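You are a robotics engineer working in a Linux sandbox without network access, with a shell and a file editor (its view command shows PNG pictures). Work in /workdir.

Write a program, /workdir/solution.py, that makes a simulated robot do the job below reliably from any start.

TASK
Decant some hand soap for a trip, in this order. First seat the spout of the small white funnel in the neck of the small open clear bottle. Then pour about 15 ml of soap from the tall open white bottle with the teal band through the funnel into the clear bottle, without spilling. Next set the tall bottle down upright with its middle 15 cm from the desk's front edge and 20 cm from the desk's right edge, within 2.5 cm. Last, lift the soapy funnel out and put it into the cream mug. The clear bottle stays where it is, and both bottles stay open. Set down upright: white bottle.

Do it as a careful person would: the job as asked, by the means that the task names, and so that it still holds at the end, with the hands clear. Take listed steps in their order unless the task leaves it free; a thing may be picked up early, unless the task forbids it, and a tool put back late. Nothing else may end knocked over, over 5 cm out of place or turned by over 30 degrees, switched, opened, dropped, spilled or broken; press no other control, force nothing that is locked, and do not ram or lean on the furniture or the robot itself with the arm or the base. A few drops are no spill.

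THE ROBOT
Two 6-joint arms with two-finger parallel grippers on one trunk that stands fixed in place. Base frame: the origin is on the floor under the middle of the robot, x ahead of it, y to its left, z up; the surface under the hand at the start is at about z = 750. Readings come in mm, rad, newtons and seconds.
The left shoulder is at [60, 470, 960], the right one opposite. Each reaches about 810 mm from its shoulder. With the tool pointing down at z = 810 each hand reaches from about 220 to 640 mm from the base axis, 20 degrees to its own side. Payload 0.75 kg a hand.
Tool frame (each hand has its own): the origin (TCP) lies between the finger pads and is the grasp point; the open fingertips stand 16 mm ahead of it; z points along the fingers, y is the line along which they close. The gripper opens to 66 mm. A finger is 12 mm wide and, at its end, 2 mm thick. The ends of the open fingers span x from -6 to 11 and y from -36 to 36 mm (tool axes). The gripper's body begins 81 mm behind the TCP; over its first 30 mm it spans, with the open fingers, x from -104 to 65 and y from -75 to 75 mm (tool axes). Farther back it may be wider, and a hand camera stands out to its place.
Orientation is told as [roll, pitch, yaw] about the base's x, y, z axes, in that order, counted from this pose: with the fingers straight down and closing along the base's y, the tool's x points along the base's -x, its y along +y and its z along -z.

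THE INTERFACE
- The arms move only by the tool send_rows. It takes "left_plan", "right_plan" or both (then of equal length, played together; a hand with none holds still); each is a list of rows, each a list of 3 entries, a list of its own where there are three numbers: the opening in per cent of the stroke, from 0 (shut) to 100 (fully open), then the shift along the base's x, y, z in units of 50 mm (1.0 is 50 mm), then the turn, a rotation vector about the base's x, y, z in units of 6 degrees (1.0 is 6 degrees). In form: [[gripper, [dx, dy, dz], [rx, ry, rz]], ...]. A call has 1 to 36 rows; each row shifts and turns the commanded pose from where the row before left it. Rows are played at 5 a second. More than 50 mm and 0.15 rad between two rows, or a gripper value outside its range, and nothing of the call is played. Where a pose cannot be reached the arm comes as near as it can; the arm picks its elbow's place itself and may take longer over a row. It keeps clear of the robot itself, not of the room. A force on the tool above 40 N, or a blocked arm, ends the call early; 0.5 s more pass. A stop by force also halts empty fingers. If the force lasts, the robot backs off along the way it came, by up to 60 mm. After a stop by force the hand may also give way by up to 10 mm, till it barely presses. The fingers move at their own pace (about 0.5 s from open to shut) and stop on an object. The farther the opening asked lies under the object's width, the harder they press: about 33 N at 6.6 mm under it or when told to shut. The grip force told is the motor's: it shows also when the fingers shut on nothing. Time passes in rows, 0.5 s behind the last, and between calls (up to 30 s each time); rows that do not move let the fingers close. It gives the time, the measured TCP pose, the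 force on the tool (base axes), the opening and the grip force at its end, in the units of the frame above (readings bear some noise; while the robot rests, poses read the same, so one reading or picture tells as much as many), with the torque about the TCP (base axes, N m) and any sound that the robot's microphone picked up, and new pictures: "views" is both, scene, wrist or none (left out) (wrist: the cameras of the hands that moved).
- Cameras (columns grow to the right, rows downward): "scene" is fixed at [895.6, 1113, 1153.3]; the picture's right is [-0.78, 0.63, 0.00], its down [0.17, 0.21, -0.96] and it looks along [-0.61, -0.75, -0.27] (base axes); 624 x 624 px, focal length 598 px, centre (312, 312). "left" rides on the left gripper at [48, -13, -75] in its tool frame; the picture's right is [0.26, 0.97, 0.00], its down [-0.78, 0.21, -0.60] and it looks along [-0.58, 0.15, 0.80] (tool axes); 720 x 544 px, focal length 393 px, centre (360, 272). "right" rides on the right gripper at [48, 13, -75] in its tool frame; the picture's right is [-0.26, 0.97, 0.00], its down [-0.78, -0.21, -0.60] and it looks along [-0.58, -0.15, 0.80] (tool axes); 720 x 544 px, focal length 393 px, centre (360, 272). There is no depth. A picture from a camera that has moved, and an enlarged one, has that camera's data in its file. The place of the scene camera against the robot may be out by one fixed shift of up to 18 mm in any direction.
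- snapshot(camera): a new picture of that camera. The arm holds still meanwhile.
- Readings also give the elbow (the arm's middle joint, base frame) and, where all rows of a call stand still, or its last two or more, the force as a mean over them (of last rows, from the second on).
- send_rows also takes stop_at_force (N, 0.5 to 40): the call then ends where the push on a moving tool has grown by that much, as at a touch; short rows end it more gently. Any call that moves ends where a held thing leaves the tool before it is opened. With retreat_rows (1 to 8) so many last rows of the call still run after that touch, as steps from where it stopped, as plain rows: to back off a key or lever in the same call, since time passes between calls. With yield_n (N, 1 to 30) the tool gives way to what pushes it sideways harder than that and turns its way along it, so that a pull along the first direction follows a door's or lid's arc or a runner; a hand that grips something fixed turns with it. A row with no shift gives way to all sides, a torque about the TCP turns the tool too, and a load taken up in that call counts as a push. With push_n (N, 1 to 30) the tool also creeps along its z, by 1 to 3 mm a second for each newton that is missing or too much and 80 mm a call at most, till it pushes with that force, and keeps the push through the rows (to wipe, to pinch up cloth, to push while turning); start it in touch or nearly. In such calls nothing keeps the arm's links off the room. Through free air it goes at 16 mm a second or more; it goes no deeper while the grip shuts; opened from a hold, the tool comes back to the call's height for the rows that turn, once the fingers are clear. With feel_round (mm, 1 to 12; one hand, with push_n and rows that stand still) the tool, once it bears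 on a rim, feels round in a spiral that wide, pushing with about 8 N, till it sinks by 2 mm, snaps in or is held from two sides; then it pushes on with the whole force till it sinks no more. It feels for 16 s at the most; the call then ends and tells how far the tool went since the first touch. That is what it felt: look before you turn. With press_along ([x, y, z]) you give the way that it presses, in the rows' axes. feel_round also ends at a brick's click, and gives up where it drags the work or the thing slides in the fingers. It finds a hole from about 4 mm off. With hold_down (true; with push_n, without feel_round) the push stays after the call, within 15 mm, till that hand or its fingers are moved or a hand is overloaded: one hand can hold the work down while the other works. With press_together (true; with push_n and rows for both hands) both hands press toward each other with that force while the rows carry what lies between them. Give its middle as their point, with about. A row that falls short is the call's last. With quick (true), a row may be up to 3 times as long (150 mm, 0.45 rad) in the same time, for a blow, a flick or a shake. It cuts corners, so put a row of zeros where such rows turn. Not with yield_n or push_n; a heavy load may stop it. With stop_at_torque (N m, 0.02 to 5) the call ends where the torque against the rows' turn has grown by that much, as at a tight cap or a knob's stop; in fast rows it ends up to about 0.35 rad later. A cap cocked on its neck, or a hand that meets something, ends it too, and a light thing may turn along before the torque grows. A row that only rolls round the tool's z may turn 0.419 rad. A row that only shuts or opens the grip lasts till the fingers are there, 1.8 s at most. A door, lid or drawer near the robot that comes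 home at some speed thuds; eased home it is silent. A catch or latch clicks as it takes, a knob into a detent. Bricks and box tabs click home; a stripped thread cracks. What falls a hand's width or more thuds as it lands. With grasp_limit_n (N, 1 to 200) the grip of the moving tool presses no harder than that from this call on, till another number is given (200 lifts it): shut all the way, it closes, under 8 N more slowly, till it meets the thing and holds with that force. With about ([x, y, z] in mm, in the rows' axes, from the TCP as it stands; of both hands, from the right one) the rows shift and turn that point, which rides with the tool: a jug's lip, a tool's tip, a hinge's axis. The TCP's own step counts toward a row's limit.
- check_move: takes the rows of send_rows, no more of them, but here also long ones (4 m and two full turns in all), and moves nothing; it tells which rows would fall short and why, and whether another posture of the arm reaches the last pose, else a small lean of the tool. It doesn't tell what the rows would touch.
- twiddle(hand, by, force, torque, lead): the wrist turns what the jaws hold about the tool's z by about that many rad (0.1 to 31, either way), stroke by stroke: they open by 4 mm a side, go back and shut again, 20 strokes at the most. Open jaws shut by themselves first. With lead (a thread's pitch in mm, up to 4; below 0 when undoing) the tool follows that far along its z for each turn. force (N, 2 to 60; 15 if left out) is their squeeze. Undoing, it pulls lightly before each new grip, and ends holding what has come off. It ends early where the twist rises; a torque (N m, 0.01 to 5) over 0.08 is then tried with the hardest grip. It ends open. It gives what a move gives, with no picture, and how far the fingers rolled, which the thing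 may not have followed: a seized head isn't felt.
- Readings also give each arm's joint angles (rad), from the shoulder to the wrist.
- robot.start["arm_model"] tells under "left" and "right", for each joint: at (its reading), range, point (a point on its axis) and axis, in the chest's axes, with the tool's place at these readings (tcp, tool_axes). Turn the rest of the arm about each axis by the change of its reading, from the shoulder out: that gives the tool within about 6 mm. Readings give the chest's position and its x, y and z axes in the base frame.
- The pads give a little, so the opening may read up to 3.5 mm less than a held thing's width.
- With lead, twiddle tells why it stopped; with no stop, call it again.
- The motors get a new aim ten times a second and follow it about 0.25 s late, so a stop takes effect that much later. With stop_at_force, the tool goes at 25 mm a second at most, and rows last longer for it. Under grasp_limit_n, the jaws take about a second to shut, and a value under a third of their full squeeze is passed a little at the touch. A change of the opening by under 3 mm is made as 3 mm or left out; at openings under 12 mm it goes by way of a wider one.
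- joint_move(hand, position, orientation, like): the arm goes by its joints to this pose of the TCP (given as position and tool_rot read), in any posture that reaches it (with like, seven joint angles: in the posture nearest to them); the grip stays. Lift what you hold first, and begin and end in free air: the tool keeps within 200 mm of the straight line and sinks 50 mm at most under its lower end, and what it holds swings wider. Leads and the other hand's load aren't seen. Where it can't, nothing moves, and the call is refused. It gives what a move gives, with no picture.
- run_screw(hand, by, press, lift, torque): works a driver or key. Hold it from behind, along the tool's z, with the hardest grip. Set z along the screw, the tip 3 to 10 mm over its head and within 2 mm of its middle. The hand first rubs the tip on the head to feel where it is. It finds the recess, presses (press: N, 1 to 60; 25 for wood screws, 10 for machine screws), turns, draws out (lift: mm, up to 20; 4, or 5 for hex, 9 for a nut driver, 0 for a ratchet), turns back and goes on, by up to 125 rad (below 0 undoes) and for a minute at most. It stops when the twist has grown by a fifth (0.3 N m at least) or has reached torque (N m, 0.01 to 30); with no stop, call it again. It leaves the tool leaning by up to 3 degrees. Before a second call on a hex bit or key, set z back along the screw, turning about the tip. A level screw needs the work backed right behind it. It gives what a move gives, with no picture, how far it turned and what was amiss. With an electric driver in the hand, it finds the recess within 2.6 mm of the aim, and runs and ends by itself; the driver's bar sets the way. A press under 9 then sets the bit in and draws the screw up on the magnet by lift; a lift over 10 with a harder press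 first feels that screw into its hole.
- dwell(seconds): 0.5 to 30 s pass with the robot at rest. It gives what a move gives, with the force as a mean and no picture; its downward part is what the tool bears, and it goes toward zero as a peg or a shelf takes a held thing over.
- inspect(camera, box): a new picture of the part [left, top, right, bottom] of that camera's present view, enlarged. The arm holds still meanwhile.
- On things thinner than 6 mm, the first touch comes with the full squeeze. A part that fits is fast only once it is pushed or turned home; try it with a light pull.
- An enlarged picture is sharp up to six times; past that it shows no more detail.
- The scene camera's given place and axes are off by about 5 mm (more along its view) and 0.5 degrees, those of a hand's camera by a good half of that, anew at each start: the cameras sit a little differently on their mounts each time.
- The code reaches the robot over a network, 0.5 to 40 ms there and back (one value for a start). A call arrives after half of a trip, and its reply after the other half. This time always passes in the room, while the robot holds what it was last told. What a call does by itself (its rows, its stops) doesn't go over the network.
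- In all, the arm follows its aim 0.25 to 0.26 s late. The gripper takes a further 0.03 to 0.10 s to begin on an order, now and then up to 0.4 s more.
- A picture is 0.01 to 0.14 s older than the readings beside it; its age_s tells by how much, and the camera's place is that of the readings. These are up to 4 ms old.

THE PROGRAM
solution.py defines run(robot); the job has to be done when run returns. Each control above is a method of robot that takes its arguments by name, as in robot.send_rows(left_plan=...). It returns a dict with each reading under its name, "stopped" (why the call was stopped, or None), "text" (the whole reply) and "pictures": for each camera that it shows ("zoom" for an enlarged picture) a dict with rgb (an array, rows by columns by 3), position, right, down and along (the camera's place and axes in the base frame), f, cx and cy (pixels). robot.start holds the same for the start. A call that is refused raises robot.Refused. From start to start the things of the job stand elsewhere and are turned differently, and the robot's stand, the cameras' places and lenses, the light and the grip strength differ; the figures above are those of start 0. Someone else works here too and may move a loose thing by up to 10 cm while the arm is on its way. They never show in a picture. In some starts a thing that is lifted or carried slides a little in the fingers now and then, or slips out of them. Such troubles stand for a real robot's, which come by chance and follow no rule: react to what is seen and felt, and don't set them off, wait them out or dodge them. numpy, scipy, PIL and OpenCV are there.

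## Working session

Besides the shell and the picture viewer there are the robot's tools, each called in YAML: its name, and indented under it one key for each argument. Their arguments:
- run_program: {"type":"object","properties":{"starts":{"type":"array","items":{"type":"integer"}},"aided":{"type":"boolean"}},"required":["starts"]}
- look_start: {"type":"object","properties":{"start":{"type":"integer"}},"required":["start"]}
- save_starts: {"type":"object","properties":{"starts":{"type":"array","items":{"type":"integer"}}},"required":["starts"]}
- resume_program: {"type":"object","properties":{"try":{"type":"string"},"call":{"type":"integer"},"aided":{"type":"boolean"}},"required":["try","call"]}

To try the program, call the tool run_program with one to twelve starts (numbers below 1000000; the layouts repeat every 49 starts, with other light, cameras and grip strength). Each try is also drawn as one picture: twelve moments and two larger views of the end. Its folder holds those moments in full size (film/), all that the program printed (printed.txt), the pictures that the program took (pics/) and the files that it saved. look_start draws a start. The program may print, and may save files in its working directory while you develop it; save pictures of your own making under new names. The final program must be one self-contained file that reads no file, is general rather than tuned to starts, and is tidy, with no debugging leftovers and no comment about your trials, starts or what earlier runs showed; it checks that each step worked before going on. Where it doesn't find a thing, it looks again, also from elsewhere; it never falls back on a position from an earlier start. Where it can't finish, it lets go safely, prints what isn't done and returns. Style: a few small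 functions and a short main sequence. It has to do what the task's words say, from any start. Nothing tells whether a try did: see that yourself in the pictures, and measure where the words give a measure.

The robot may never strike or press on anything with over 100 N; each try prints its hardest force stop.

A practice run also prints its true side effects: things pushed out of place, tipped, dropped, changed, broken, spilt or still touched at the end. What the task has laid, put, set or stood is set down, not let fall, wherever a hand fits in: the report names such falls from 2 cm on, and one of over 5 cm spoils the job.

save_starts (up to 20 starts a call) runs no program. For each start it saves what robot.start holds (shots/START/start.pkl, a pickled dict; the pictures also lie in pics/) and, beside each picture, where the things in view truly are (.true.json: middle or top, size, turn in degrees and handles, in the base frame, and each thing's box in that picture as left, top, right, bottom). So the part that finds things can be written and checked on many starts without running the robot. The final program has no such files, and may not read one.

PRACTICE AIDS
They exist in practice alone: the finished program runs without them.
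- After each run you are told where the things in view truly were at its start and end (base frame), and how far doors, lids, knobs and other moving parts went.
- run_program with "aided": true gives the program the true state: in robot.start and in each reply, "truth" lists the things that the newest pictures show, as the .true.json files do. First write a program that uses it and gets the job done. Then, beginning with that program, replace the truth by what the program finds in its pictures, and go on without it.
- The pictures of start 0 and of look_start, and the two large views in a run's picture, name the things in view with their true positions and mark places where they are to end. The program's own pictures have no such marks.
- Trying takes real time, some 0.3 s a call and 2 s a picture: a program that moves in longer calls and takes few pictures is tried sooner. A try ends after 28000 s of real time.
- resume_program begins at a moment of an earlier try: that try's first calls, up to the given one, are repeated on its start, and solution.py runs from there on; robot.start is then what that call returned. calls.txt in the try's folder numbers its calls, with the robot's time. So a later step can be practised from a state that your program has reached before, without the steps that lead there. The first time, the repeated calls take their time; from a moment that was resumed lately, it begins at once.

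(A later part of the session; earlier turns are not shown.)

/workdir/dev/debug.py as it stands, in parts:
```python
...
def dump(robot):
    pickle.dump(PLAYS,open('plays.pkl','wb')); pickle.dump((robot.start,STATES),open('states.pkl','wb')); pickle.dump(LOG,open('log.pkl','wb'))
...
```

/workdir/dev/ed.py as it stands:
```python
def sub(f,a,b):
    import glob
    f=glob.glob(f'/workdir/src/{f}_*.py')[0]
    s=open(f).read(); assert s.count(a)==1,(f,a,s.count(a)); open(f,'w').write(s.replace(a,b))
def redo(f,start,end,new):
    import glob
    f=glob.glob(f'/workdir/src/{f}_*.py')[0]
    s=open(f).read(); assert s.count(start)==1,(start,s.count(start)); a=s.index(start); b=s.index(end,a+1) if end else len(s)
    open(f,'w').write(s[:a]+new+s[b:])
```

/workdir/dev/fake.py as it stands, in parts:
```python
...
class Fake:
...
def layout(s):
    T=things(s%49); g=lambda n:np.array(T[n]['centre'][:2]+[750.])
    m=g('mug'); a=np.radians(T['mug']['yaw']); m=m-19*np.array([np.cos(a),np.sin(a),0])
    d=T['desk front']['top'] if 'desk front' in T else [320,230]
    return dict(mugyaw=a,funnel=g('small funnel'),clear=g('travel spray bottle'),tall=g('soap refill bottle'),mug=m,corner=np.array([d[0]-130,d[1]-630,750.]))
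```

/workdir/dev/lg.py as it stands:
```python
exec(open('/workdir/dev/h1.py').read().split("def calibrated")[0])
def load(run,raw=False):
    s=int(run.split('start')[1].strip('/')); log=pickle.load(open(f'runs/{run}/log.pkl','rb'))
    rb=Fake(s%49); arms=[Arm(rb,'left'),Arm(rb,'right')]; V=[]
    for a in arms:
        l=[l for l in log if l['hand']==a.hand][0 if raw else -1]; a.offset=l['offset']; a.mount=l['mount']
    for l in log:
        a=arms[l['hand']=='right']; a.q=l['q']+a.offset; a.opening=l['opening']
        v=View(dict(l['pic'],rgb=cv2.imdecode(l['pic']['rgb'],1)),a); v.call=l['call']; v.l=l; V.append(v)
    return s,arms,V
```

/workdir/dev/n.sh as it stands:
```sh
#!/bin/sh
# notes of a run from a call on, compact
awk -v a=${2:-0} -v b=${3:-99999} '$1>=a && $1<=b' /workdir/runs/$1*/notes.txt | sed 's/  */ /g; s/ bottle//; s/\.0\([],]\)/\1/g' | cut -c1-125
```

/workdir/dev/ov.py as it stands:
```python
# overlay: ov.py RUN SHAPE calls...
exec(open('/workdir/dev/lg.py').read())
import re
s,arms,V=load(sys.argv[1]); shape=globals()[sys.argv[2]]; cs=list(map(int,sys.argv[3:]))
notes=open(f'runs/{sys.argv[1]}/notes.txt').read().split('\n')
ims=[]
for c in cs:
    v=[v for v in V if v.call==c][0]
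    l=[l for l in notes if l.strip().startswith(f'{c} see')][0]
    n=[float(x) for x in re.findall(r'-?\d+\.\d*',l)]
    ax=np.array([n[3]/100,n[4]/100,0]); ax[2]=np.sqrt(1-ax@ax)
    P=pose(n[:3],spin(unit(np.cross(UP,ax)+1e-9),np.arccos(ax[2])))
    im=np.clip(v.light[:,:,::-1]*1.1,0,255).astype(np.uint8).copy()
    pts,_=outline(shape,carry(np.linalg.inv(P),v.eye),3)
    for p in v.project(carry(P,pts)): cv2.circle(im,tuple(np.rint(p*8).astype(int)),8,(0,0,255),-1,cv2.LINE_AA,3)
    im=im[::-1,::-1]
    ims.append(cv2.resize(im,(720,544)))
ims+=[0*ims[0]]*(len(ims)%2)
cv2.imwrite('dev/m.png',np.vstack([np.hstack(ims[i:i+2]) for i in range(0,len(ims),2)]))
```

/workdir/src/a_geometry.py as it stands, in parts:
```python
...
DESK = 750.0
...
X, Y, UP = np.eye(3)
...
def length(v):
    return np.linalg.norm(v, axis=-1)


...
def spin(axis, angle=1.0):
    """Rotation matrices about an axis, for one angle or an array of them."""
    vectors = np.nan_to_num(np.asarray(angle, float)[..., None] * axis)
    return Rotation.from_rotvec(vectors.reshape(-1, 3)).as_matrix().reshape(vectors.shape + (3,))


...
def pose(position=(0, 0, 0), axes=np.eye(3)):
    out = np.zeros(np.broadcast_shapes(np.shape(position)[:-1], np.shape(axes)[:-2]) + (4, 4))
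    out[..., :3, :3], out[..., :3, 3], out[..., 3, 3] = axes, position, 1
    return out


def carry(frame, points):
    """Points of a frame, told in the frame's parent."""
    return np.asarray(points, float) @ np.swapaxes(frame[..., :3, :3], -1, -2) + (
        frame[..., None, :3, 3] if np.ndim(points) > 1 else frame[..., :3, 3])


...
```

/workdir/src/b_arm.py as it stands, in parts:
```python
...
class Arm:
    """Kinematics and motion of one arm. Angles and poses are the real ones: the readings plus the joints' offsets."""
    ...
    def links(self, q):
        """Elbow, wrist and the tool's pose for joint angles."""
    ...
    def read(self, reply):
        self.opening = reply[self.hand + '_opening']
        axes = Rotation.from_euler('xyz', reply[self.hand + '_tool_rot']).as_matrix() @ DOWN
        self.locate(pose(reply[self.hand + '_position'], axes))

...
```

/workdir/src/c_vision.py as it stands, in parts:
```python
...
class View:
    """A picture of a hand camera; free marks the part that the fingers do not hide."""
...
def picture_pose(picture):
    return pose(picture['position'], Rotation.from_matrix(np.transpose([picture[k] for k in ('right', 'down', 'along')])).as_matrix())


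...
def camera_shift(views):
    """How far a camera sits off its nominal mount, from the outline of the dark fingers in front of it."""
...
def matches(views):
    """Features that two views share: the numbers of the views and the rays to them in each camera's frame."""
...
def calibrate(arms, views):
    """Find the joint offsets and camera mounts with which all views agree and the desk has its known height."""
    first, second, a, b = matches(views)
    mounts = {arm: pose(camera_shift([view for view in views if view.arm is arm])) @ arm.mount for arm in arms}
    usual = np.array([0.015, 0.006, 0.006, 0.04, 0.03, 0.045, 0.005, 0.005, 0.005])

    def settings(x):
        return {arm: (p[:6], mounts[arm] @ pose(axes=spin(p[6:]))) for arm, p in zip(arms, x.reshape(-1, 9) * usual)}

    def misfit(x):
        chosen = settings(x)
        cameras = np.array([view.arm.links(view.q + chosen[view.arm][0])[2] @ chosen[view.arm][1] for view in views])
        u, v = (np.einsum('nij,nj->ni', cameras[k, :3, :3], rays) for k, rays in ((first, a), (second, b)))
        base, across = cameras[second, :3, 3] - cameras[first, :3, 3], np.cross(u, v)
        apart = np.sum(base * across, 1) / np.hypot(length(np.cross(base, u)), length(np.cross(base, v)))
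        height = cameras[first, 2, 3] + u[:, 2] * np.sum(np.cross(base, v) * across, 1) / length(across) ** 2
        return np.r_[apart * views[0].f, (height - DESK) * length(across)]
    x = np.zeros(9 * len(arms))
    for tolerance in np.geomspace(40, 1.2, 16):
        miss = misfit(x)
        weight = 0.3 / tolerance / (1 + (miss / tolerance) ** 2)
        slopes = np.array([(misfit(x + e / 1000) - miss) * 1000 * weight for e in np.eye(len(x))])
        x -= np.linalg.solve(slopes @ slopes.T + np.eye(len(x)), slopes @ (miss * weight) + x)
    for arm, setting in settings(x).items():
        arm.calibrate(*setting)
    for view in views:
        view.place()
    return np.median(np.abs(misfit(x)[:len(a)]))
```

```bash
cd /workdir; sh dev/n.sh 045_start15 66 135 | grep -v "true \(clear\|tall\|mug\)" | awk '!($2=="true" && NR%2)' | tail -22; echo ...; sh dev/n.sh 045_start15 136 225 | grep -E "miss|TROUBLE|see left" | awk '{ if($2=="miss"){$2="";printf "%s;",$0} else print}' | sed 's/  */ /g' | cut -c1-900; echo; sh dev/n.sh 045_start5 70 172 | grep -E "miss|neck" | awk '{$1="";$2=""; printf "%s;", $0}' | sed 's/  */ /g'; echo;  sh dev/n.sh 045_start5 253 264;  sh dev/n.sh 045_start5 315 336
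```

```text
 96 true funnel [452, -59, 916] 19
 98 true funnel [444, -55, 886] 6
 98 see left funnel [441.3 -55. 856.7] ax[ 8.3 -4.2] 0.68
 99 true funnel [436, -80, 877] 1
100 viewpoint right 10.00 28.00 302.40 19.00 26.77
104 see right funnel [433.7 -78.7 850.4] ax[1.2 2.3] 0.27
104 TROUBLE seat_funnel the funnel is not where it was
106 true funnel [435, -80, 926] 1
108 true funnel [436, -81, 928] 1
110 true funnel [205, 410, 1101] 70
117 true funnel [202, 411, 1101] 70
122 search tall [ 372. -204. 750.] ax[0. 0.] 0.51 0.14
122 search mug [348. 148. 750.] ax[0. 0.] 0.45 0.12
122 search clear [436. -80. 750.] ax[0. 0.] 0.36 0.16
123 true funnel [379, -92, 862] 5
124 see left funnel [377.2 -92.8 831.4] ax[ 3.4 -6.9] 0.69
126 true funnel [437, -75, 873] 1
128 true funnel [438, -78, 876] 0
128 viewpoint right 0.00 28.00 302.40 19.00 31.45
129 true funnel [439, -78, 877] 0
132 see right funnel [433.9 -75.3 849.8] ax[ 4.3 -0.3] 0.34
132 viewpoint right 100.00 33.00 302.40 19.00 34.63
...
136 [0.9 3.2] 21.37 0;138 [ 1.5 -0.6] 17.92 0;140 [ 0.5 -0.6] 9.42 0;142 [-0.3 0.3] 3.67 0;144 [-0.7 -0.3] 0.22 10.67;146 [-1.6 -0.2] 3.16 0;148 [0.5 0.2] 4.72 0;150 [0.1 0.1] 0.48 11.72;152 [-0.9 1.4] 3.71 0;154 [-0.6 0.2] 5.42 0;156 [0.6 0.5] 0.44 12.42;158 [0.1 0.6] 4.73 0;160 [0.7 0.5] 0.53 11.73;162 [ 0.4 -0.3] 3.59 0;164 [1. 0.7] 0.54 10.59;166 [1. 1.] 4.71 0;168 [0.8 0.2] 5.45 0;170 [1.4 1. ] 0.44 12.45;172 [-0.2 -0.1] 2.68 0;174 [0.3 0.4] 0.43 9.68;176 [-0. -0.6] 5.75 0;178 [-0.4 -0.2] 3.53 0;180 [-0.6 1.9] -8.15 10.53;182 [-0.9 -0.5] -12.52 0;186 see left funnel [436.3 -82.5 829.6] ax[ 0.2 -1.1] 0.67
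193 TROUBLE seat_funnel the funnel is not where it was
213 see left funnel [382. -93.5 825. ] ax[ 3. -6.2] 0.70
222 TROUBLE seat_funnel the funnel is not where it was

 [431.8 16. 744.6] ax[ 1.6 -1. ] 0.38 [ -2.4 -3.2 -10.1]; [-1.5 0.8] 19.36 0; [-1.7 1.4] 9.54 0; [-1.5 1.7] 3.19 0; [-0.6 1.3] 2.65 0; [ 1.8 -2.4] 4.90 0; [ 0.8 -1.1] 3.86 0; [ 0.8 -1.1] 3.72 0; [ 0.8 -0.5] 3.75 0; [ 0.4 -0.1] 3.40 0; [-0.9 1.4] -2.42 10.40; [-1. 0.3] 5.73 0; [-0.5 1.2] 2.11 0; [-0.5 1.2] 1.14 0; [-0. -0.7] 6.81 0; [ 0.9 -0.7] 4.08 0; [0.4 0.3] 2.44 0; [ 0.8 -0.3] -2.32 9.44; [-1.2 -0.8] 2.40 0; [ 0.6 -0.7] 3.92 0; [ 1.3 -1.2] 5.23 0; [-0.2 0.9] 2.03 0; [0.4 0.7] -2.15 9.03; [-1.1 -0. ] 3.40 0; [ 0.3 -0.7] 4.73 0; [431.4 17.4 743.2] ax[ 1.2 -0.8] 0.37 [-1.4 -2.7 -8.3]; [-2.7 2.2] 21.21 0; [-1.3 0.4] 10.96 0; [ 0.4 -2.3] 5.27 0; [-0.2 1.2] 2.46 0; [-0.3 1.7] 1.31 0; [-0.1 -2. ] 6.68 0; [-1.2 0.7] 2.37 0; [0.6 0.4] 3.35 0; [ 1.1 -1. ] -0.37 10.35; [ 0.8 -2.5] 6.89 0; [-0.3 1.1] 1.06 0; [0.4 3. ] 2.64 0; [-0.1 1. ] 3.63 0; [ 0.2 -0.2] 2.19 0; [-0.8 -2.1] -5.63 9.19; [-0.6 -0.7] -12.57 0; [-0. -0.4] -19.63 0;
253 dip 83.16 80.96 2.17 15.08
254 true tall [451, -87, 877] 7
254 DONE pour
255 true tall [451, -88, 877] 7
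256 true tall [288, -212, 891] 2
257 see right tall [ 285.1 -199.5 801.8] ax[-0.7 1.2] 0.54
258 true funnel [445, 4, 831] 1
258 true tall [289, -219, 857] 2
259 true tall [289, -219, 841] 2
260 true tall [291, -218, 840] 0
263 TROUBLE set_down the right arm cannot follow its path
319 true tall [291, -217, 840] 0
320 shut 27.20 [178.2 -2.5 21.1] ax[-99.7 0.5] z-0.08
321 true tall [290, -217, 876] 1
322 see right tall [ 276.8 -198.7 786.5] ax[ 4. -1.8] 0.41
323 true tall [287, -220, 879] 4
324 see right tall [ 285.6 -209.7 789.6] ax[-2. 4.5] 0.48
325 true tall [290, -218, 859] 2
326 true tall [290, -217, 841] 1
327 true tall [290, -218, 840] 0
334 see right tall [ 288.7 -199.2 751.6] ax[-1.4 -2.8] 0.64
335 DONE set_down
335 funnel grip left -50.00 30.00 25.00
```

```bash
cd /workdir; cat > dev/cd.py <<'EOF'
"""Data: object position in the camera frame (from the noted fits) with the true position."""
exec(open('/workdir/dev/lg.py').read())
import re
H={'funnel':29,'clear':39,'tall':90,'mug':47}
def data(run):
    s=int(run.split('start')[1]); log={l['call']:l for l in pickle.load(open(f'runs/{run}/log.pkl','rb'))}
    rb=Fake(s%49); arms=dict(left=Arm(rb,'left'),right=Arm(rb,'right')); L=layout(s); T={}; out=[]
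    lines=[l.split(None,1) for l in open(f'runs/{run}/notes.txt')]; lines.sort(key=lambda l:(int(l[0]),not l[1].startswith('true')))
    for c,t in lines:
        c=int(c); w=t.split(); n=[float(x) for x in re.findall(r'-?\d+\.?\d*',t)]
        if w[0]=='true': T[w[1]]=(np.array(n[:3]),n[3] if len(n)>3 else 0)
        if w[0]=='see' and n[-1]>.42 and c in log and w[2] in T:
            l=log[c]; a=arms[w[1]]; name=w[2]; true,tilt=T[name]
            if tilt>8: continue
            if name=='mug': true=L['mug']+47*UP
            ax=np.array([n[3]/100,n[4]/100,0]); ax[2]=np.sqrt(1-ax@ax)
            cam=a.links(l['q']+l['offset'])[2]@l['mount']; inv=np.linalg.inv(cam); p=np.array(n[:3])+H[name]*ax
            out.append(dict(call=c,hand=w[1],name=name,q=l['q'],p=carry(inv,p),ax=inv[:3,:3]@ax,true=true,tilt=tilt,err=p-true,holds=l['holds'],offset=l['offset'],mount=l['mount']))
    return arms,out
def solve(a,D,extra=None,ne=0):
    q=np.array([d['q'] for d in D]); p=np.array([d['p'] for d in D]); t=np.array([d['true'] for d in D]); ax=np.array([d['ax'] for d in D]); up=np.array([d['tilt']<.5 for d in D])
    def res(x):
        dq=x[:6]+(extra(a,q,D,x[12:]) if extra else 0)
        cam=a.links(q+dq)[2]@D[0]['mount']@pose(x[9:12]*200,spin(x[6:9]))
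        e=np.einsum('nij,nj->ni',cam[:,:3,:3],p)+cam[:,:3,3]-t
        return e,np.einsum('nij,nj->ni',cam[:,:3,:3],ax)[:,:2]*up[:,None]*60
    f=lambda x:np.r_[res(x)[0].ravel(),res(x)[1].ravel(),x[:6]*10,x[6:12]*100,x[12:]*10]
    x=least_squares(f,np.r_[D[0]['offset'],np.zeros(6+ne)],loss='soft_l1',f_scale=1.5).x
    return x,res(x)[0]
def thin(D):
    o=[]
    for d in D:
        if not any(e['name']==d['name'] and np.abs(e['q']-d['q']).max()<.06 for e in o): o.append(d)
    return o
if __name__=='__main__':
  for run in sys.argv[1:]:
    arms,out=data(run)
    for h in arms:
        D=thin([d for d in out if d['hand']==h])
        if len(D)<6: continue
        x,e=solve(arms[h],D); e0=length(np.array([d['err'] for d in D]))
        print(run,h,len(D),'before %.1f max %.1f after %.1f max %.1f'%(e0.mean(),e0.max(),length(e).mean(),length(e).max()),np.degrees(D[0]['offset']),'->',np.degrees(x[:9]),x[9:]*200)
EOF
python3 dev/cd.py 044_start0 044_start21 044_start35 045_start5 045_start8 045_start15 045_start39 | sed 's/  */ /g'
```

```text
044_start0 left 13 before 4.2 max 6.9 after 1.7 max 4.6 [ 0.7 -0.1 -0. -2. 0.8 0.9] -> [ 0.5 0.5 -0.6 -2.1 1. 0.9 0.1 0. 0.1] [-0.6 -0.1 1. ]
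044_start0 right 11 before 5.5 max 7.0 after 1.1 max 1.7 [ 0.5 -0.1 -0. -1.8 1.7 2.3] -> [ 0.2 0.5 -0.8 -1.5 1.6 2.3 -0.3 -0. -0.1] [ 1.1 -0.7 2. ]
044_start21 left 7 before 7.0 max 9.7 after 1.9 max 3.9 [ 0.2 0. 0. -0.7 1.5 -0.9] -> [ 0.3 0.3 -0.7 -0.8 1.5 -0.5 0.5 0.5 0.1] [2.4 0.2 2.4]
044_start21 right 18 before 9.8 max 11.0 after 1.4 max 2.8 [-0.1 0.1 0.1 0.4 2.5 -3.3] -> [-0.8 0.5 -1. 1. 2.6 -3.5 0.1 -0. -0.1] [ 1.1 -1.1 3. ]
044_start35 left 10 before 4.3 max 6.7 after 1.6 max 3.7 [-0.6 -0. -0.1 1.5 0.3 -0.1] -> [-0.6 -0. -0. 1.4 0.6 0.2 -0.3 -0.1 -0. ] [-0.3 -0.2 3.9]
044_start35 right 11 before 11.7 max 12.9 after 2.3 max 7.7 [ 1.3 0.1 -0. -3.5 -2.9 2.5] -> [ 1.9 -0. 1.1 -4.2 -3.3 3.1 -0.2 0.7 0.4] [ 1.3 5.6 -2.8]
045_start5 left 15 before 4.8 max 6.0 after 1.5 max 2.2 [-1. 0. -0. 2.9 1.1 3.5] -> [-1.2 -0.1 0.1 3. 0.8 3.6 0.1 0.1 -0.1] [1.3 1.4 1.9]
045_start5 right 17 before 19.4 max 22.7 after 1.1 max 2.0 [-0.8 0. -0. 5.5 0.7 -3. ] -> [-2.5 -0.4 0.5 6.6 1. -4.7 -0.3 0.2 0.1] [-0.7 -0.6 -0.9]
045_start8 left 17 before 2.9 max 5.6 after 1.1 max 2.3 [ 0.9 0. -0. -1.8 -0. 0.7] -> [ 1. 0.5 -0.5 -2.1 0.1 0.7 0. 0.2 -0. ] [1.9 1.1 0.5]
045_start8 right 13 before 7.0 max 9.0 after 1.9 max 4.9 [ 0.3 0.1 0.1 -2.1 2. 0.4] -> [ 0.2 0.1 -0.5 -2. 1.9 0.1 -0.2 -0.1 -0.1] [ 0.3 -3. 3.3]
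045_start15 left 8 before 3.4 max 5.2 after 1.4 max 2.4 [-0.5 -0.1 -0. 1.5 0.9 -1. ] -> [-0.3 -0.4 0.5 1.4 0.5 -1.2 -0. 0.1 -0.2] [3.9 1.6 2.8]
045_start15 right 17 before 3.2 max 4.4 after 1.3 max 3.0 [-0. -0. 0. 0.8 -0.7 2.4] -> [-0.2 -0.1 0.2 0.8 -0.7 2.2 -0.1 0.1 0.2] [-0.8 0.7 -0.8]
045_start39 left 14 before 5.7 max 8.2 after 1.7 max 3.6 [ 0.7 -0.2 -0.2 -1.1 -1.4 2.2] -> [ 0.8 -0.7 1.1 -1.1 -2.1 1.9 -0. 0.3 0.3] [-0.6 -0.8 0.6]
045_start39 right 16 before 1.9 max 5.9 after 1.6 max 5.4 [ 0.1 -0.2 -0.1 -0. 0.2 -2.4] -> [ 0.1 -0.2 -0.1 -0. 0.2 -2.4 -0.2 0.1 0. ] [-0.2 -0.2 -0.6]
```

```bash
cd /workdir; cat > dev/cb.py <<'EOF'
"""Calibration bench: error of the see-data under a calibration made from the survey views."""
exec(open('/workdir/dev/cd.py').read().split("if __name__")[0])
RUNS='039_start12 039_start3 044_start0 044_start5 044_start21 044_start35 045_start5 045_start8 045_start15 045_start39'.split()+[d[5:] for d in sorted(glob.glob('runs/04[6-9]*')+glob.glob('runs/05*')) if os.path.exists(d+'/log.pkl')]
def raw(run,n=12):
    s=int(run.split('start')[1]); log=pickle.load(open(f'runs/{run}/log.pkl','rb'))[:n]
    rb=Fake(s%49); arms=[Arm(rb,'left'),Arm(rb,'right')]; V=[]
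    for l in log:
        a=arms[l['hand']=='right']; a.q=l['q']; a.opening=l['opening']; a.mount=np.linalg.inv(a.links(l['q'])[2])@picture_pose(l['pic'])
        V.append(View(dict(l['pic'],rgb=cv2.imdecode(l['pic']['rgb'],1)),a))
    return arms,V
def judge(arms,out):
    r=[]
    for a in arms:
        D=thin([d for d in out if d['hand']==a.hand])
        if len(D)<3: r.append(np.nan); continue
        e=np.array([carry(a.links(d['q']+a.offset)[2]@a.mount,d['p'])-d['true'] for d in D]); r.append(length(e[:,:2]).mean())
    return r
def residuals(V,first,second,a,b):
    cameras=np.array([v.arm.links(v.q+v.arm.offset)[2]@v.arm.mount for v in V])
    u, v = (np.einsum('nij,nj->ni', cameras[k, :3, :3], rays) for k, rays in ((first, a), (second, b)))
    base, across = cameras[second, :3, 3] - cameras[first, :3, 3], np.cross(u, v)
    apart = np.sum(base * across, 1) / np.hypot(length(np.cross(base, u)), length(np.cross(base, v)))*393
    P=cameras[first,:3,3]+u*(np.sum(np.cross(base, v) * across, 1) / length(across) ** 2)[:,None]
    return apart,P
if __name__=='__main__':
  for run in sys.argv[1:]:
    arms,V=raw(run); _,out=data(run); m=list(matches(V)); calibrate(arms,V)
    for tag in ('est','true'):
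        if tag=='true':
            for a in arms:
                D=thin([d for d in out if d['hand']==a.hand]); x,_=solve(a,D); a.offset=x[:6]; a.mount=D[0]['mount']@pose(x[9:12]*200,spin(x[6:9]))
        r,P=residuals(V,*m); kind=(m[0]>=6)*1+(m[1]>=6)
        print(run,tag,np.round(judge(arms,out),1),[f'{n}: {np.sum(kind==k)} <1.5:{np.sum(np.abs(r[kind==k])<1.5)} <5:{np.sum(np.abs(r[kind==k])<5)} desk:{np.sum((np.abs(r)<5)&(kind==k)&(np.abs(P[:,2]-750)<8))}' for k,n in enumerate(('LL','LR','RR'))])
EOF
python3 dev/cb.py 045_start5 044_start35 044_start21 045_start8 045_start15
```

```text
045_start5 est [ 4.7 19.3] ['LL: 363 <1.5:254 <5:273 desk:203', 'LR: 338 <1.5:91 <5:127 desk:82', 'RR: 369 <1.5:103 <5:238 desk:113']
045_start5 true [1.2 1. ] ['LL: 363 <1.5:196 <5:270 desk:180', 'LR: 338 <1.5:43 <5:108 desk:63', 'RR: 369 <1.5:130 <5:238 desk:146']
044_start35 est [ 3.5 11.6] ['LL: 289 <1.5:180 <5:205 desk:114', 'LR: 274 <1.5:84 <5:113 desk:80', 'RR: 499 <1.5:288 <5:332 desk:200']
044_start35 true [1.2 2. ] ['LL: 289 <1.5:176 <5:208 desk:85', 'LR: 274 <1.5:55 <5:114 desk:75', 'RR: 499 <1.5:151 <5:284 desk:108']
044_start21 est [6.6 9.6] ['LL: 282 <1.5:132 <5:155 desk:75', 'LR: 430 <1.5:91 <5:114 desk:50', 'RR: 299 <1.5:143 <5:166 desk:81']
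044_start21 true [1.5 1. ] ['LL: 282 <1.5:86 <5:149 desk:27', 'LR: 430 <1.5:47 <5:100 desk:36', 'RR: 299 <1.5:101 <5:166 desk:56']
045_start8 est [2.3 6.8] ['LL: 332 <1.5:138 <5:164 desk:84', 'LR: 578 <1.5:126 <5:165 desk:106', 'RR: 320 <1.5:172 <5:188 desk:116']
045_start8 true [0.9 1.3] ['LL: 332 <1.5:113 <5:163 desk:62', 'LR: 578 <1.5:91 <5:156 desk:104', 'RR: 320 <1.5:138 <5:187 desk:96']
045_start15 est [3. 3.] ['LL: 325 <1.5:200 <5:220 desk:146', 'LR: 369 <1.5:119 <5:136 desk:106', 'RR: 459 <1.5:272 <5:300 desk:214']
045_start15 true [1.1 1. ] ['LL: 325 <1.5:148 <5:220 desk:97', 'LR: 369 <1.5:94 <5:136 desk:105', 'RR: 459 <1.5:251 <5:298 desk:203']
```

```bash
cd /workdir; cat > dev/cc.py <<'EOF'
exec(open('/workdir/dev/cb.py').read().split("if __name__=='__main__':\n  for run in sys.argv[1:]:\n    arms,V=raw")[0])
C=pickle.load(open('dev/cc.pkl','rb')) if os.path.exists('dev/cc.pkl') else {}
for run in RUNS:
    if run not in C:
        arms,V=raw(run); C[run]=dict(m=list(matches(V)),q=[v.q for v in V],mounts=[pose(camera_shift([v for v in V if v.arm is a]))@a.mount for a in arms],out=data(run)[1])
pickle.dump(C,open('dev/cc.pkl','wb'))
def cal(run,usual=(0.015, 0.006, 0.006, 0.04, 0.03, 0.045, 0.005, 0.005, 0.005),w=.3,tols=np.geomspace(40,1.2,16),hw=1.,view=0,m=None):
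    c=C[run]; rb=Fake(0); arms=[Arm(rb,'left'),Arm(rb,'right')]; first,second,a,b=m or c['m']; usual=np.array(usual); q=np.array(c['q'])
    def cams(x):
        p=x[:18].reshape(2,9)*usual
        o=np.concatenate([arm.links(q[6*i:6*i+6]+p[i,:6])[2]@c['mounts'][i]@pose(axes=spin(p[i,6:])) for i,arm in enumerate(arms)])
        return o@pose(axes=spin(x[18:].reshape(12,3)*view)) if view else o
    def misfit(x):
        cameras=cams(x)
        u, v = (np.einsum('nij,nj->ni', cameras[k, :3, :3], rays) for k, rays in ((first, a), (second, b)))
        base, across = cameras[second, :3, 3] - cameras[first, :3, 3], np.cross(u, v)
        apart = np.sum(base * across, 1) / np.hypot(length(np.cross(base, u)), length(np.cross(base, v)))
        height = cameras[first, 2, 3] + u[:, 2] * np.sum(np.cross(base, v) * across, 1) / length(across) ** 2
        return np.r_[apart * 393, (height - DESK) * length(across)*hw]
    x=np.zeros(18+36*bool(view))
    for tolerance in tols:
        miss = misfit(x)
        weight = w / tolerance / (1 + (miss / tolerance) ** 2)
        slopes = np.array([(misfit(x + e / 1000) - miss) * 1000 * weight for e in np.eye(len(x))])
        x -= np.linalg.solve(slopes @ slopes.T + np.eye(len(x)), slopes @ (miss * weight) + x)
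    p=x[:18].reshape(2,9)*usual
    for i,arm in enumerate(arms): arm.offset=p[i,:6]; arm.mount=c['mounts'][i]@pose(axes=spin(p[i,6:]))
    return arms,x
def bench(tag,**k):
    r=np.array([judge(cal(run,**k)[0],C[run]['out']) for run in RUNS]).ravel(); print(f'{tag:22s} {np.nanmean(r):.1f}',' '.join(f'{v:.0f}' for v in r),flush=True)
if __name__=='__main__':
    bench('base')
    bench('w1',w=1)
    bench('w1 slow',w=1,tols=np.geomspace(40,1.2,40))
    bench('w1 tol3',w=1,tols=np.geomspace(40,3,24))
    U=(0.025, 0.008, 0.01, 0.05, 0.03, 0.05, 0.005, 0.005, 0.005)
    bench('loose',usual=U)
    bench('loose w1',usual=U,w=1,tols=np.geomspace(40,1.5,30))
    bench('loose w1 view',usual=U,w=1,tols=np.geomspace(40,1.5,30),view=.002)
EOF
time python3 dev/cc.py
```

```text
base                   5.7 2 4 nan nan 4 5 5 nan 7 10 4 11 5 19 2 7 3 3 4 2
w1                     5.2 3 4 nan nan 6 6 3 nan 8 9 5 10 3 7 5 7 3 3 6 2
w1 slow                5.1 3 4 nan nan 6 6 1 nan 8 9 5 10 3 7 5 7 3 3 6 2
w1 tol3                5.1 3 4 nan nan 5 6 1 nan 9 10 5 10 4 6 5 7 3 3 6 2
loose                  5.1 2 4 nan nan 5 6 4 nan 7 10 5 9 4 8 4 7 3 3 5 1
loose w1               5.4 3 4 nan nan 6 6 2 nan 9 9 6 11 2 8 5 7 3 3 7 2
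loose w1 view          5.3 2 3 nan nan 5 4 4 nan 8 9 8 10 4 6 6 6 3 2 7 4
real	1m19.670s
user	1m25.112s
sys	0m1.516s
```

```bash
cd /workdir; cat > dev/cc2.py <<'EOF'
exec(open('/workdir/dev/cc.py').read().split("if __name__=='__main__':\n    bench")[0])
T=np.geomspace(40,2,20)
k=int(sys.argv[1])
for i,(tag,kw) in enumerate([('b.02 w.7',dict(usual=(0.02, 0.006, 0.006, 0.05, 0.03, 0.05, 0.005, 0.005, 0.005),w=.7)),
 ('hw2',dict(usual=(0.02, 0.006, 0.006, 0.05, 0.03, 0.05, 0.005, 0.005, 0.005),w=.7,hw=2)),
 ('hw.4',dict(usual=(0.02, 0.006, 0.006, 0.05, 0.03, 0.05, 0.005, 0.005, 0.005),w=.7,hw=.4)),
 ('tight23',dict(usual=(0.02, 0.002, 0.002, 0.05, 0.03, 0.05, 0.005, 0.005, 0.005),w=.7)),
 ('loose23',dict(usual=(0.02, 0.02, 0.02, 0.05, 0.03, 0.05, 0.005, 0.005, 0.005),w=.7)),
 ('tightcam',dict(usual=(0.02, 0.006, 0.006, 0.05, 0.03, 0.05, 0.002, 0.002, 0.002),w=.7)),
 ('loosecam',dict(usual=(0.02, 0.006, 0.006, 0.05, 0.03, 0.05, 0.012, 0.012, 0.012),w=.7)),
 ('view',dict(usual=(0.02, 0.006, 0.006, 0.05, 0.03, 0.05, 0.005, 0.005, 0.005),w=.7,view=.001))]):
    if i%2==k: bench(tag,tols=T,**kw)
EOF
export OMP_NUM_THREADS=1; python3 dev/cc2.py 0 > /tmp/a.txt & python3 dev/cc2.py 1 > /tmp/b.txt; wait; cat /tmp/a.txt /tmp/b.txt
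```

```text
b.02 w.7               5.0 3 4 nan nan 6 6 1 nan 8 9 5 10 4 5 5 7 3 3 5 2
hw.4                   5.2 2 4 nan nan 6 6 5 nan 8 9 4 10 4 6 5 7 3 3 5 2
loose23                5.5 3 4 nan nan 5 6 3 nan 9 10 5 11 2 9 5 7 4 3 8 2
loosecam               5.1 3 4 nan nan 6 6 1 nan 9 9 5 10 4 5 5 7 3 3 5 2
hw2                    5.2 3 4 nan nan 5 6 3 nan 8 9 6 8 3 6 5 7 3 3 5 2
tight23                5.0 3 4 nan nan 6 6 2 nan 8 9 5 9 4 4 5 7 3 3 5 2
tightcam               4.9 3 4 nan nan 5 6 1 nan 8 9 5 10 3 5 5 7 3 3 5 2
view                   5.1 2 4 nan nan 5 5 4 nan 8 9 5 10 4 5 5 7 3 3 5 2
```

```bash
cd /workdir; PYTHONPATH=$PYTHONPATH:dev python3 - <<'EOF'
from ed import *
sub('c',"usual = np.array([0.015, 0.006, 0.006, 0.04, 0.03, 0.045, 0.005, 0.005, 0.005])","usual = np.array([0.02, 0.005, 0.005, 0.05, 0.03, 0.05, 0.004, 0.004, 0.004])")
sub('c',"np.geomspace(40, 1.2, 16)","np.geomspace(40, 2, 20)")
sub('c',"weight = 0.3 / tolerance","weight = 0.7 / tolerance")
EOF
grep -E "^(193|222|251) " runs/045_start15/notes.txt; grep -E "^ ?(63) " runs/045_start8/notes.txt; python3 dev/ov.py 045_start15 FUNNEL 104 132 193 222
```

```text
193 see right funnel [436.1 -75.4 840.6] ax[6.8 0. ] 0.28
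193 TROUBLE seat_funnel the funnel is not where it was
222 see right funnel [435.3 -77.6 849.9] ax[2.4 0.6] 0.29
222 TROUBLE seat_funnel the funnel is not where it was
251       true funnel [437.0, -78.0, 878.0] 0
 63 see right funnel [ 482.5 -106.7  847.1] ax[1.7 1.1] 0.31
 63 viewpoint right 100.00 33.00 210.00 19.00 28.17
```

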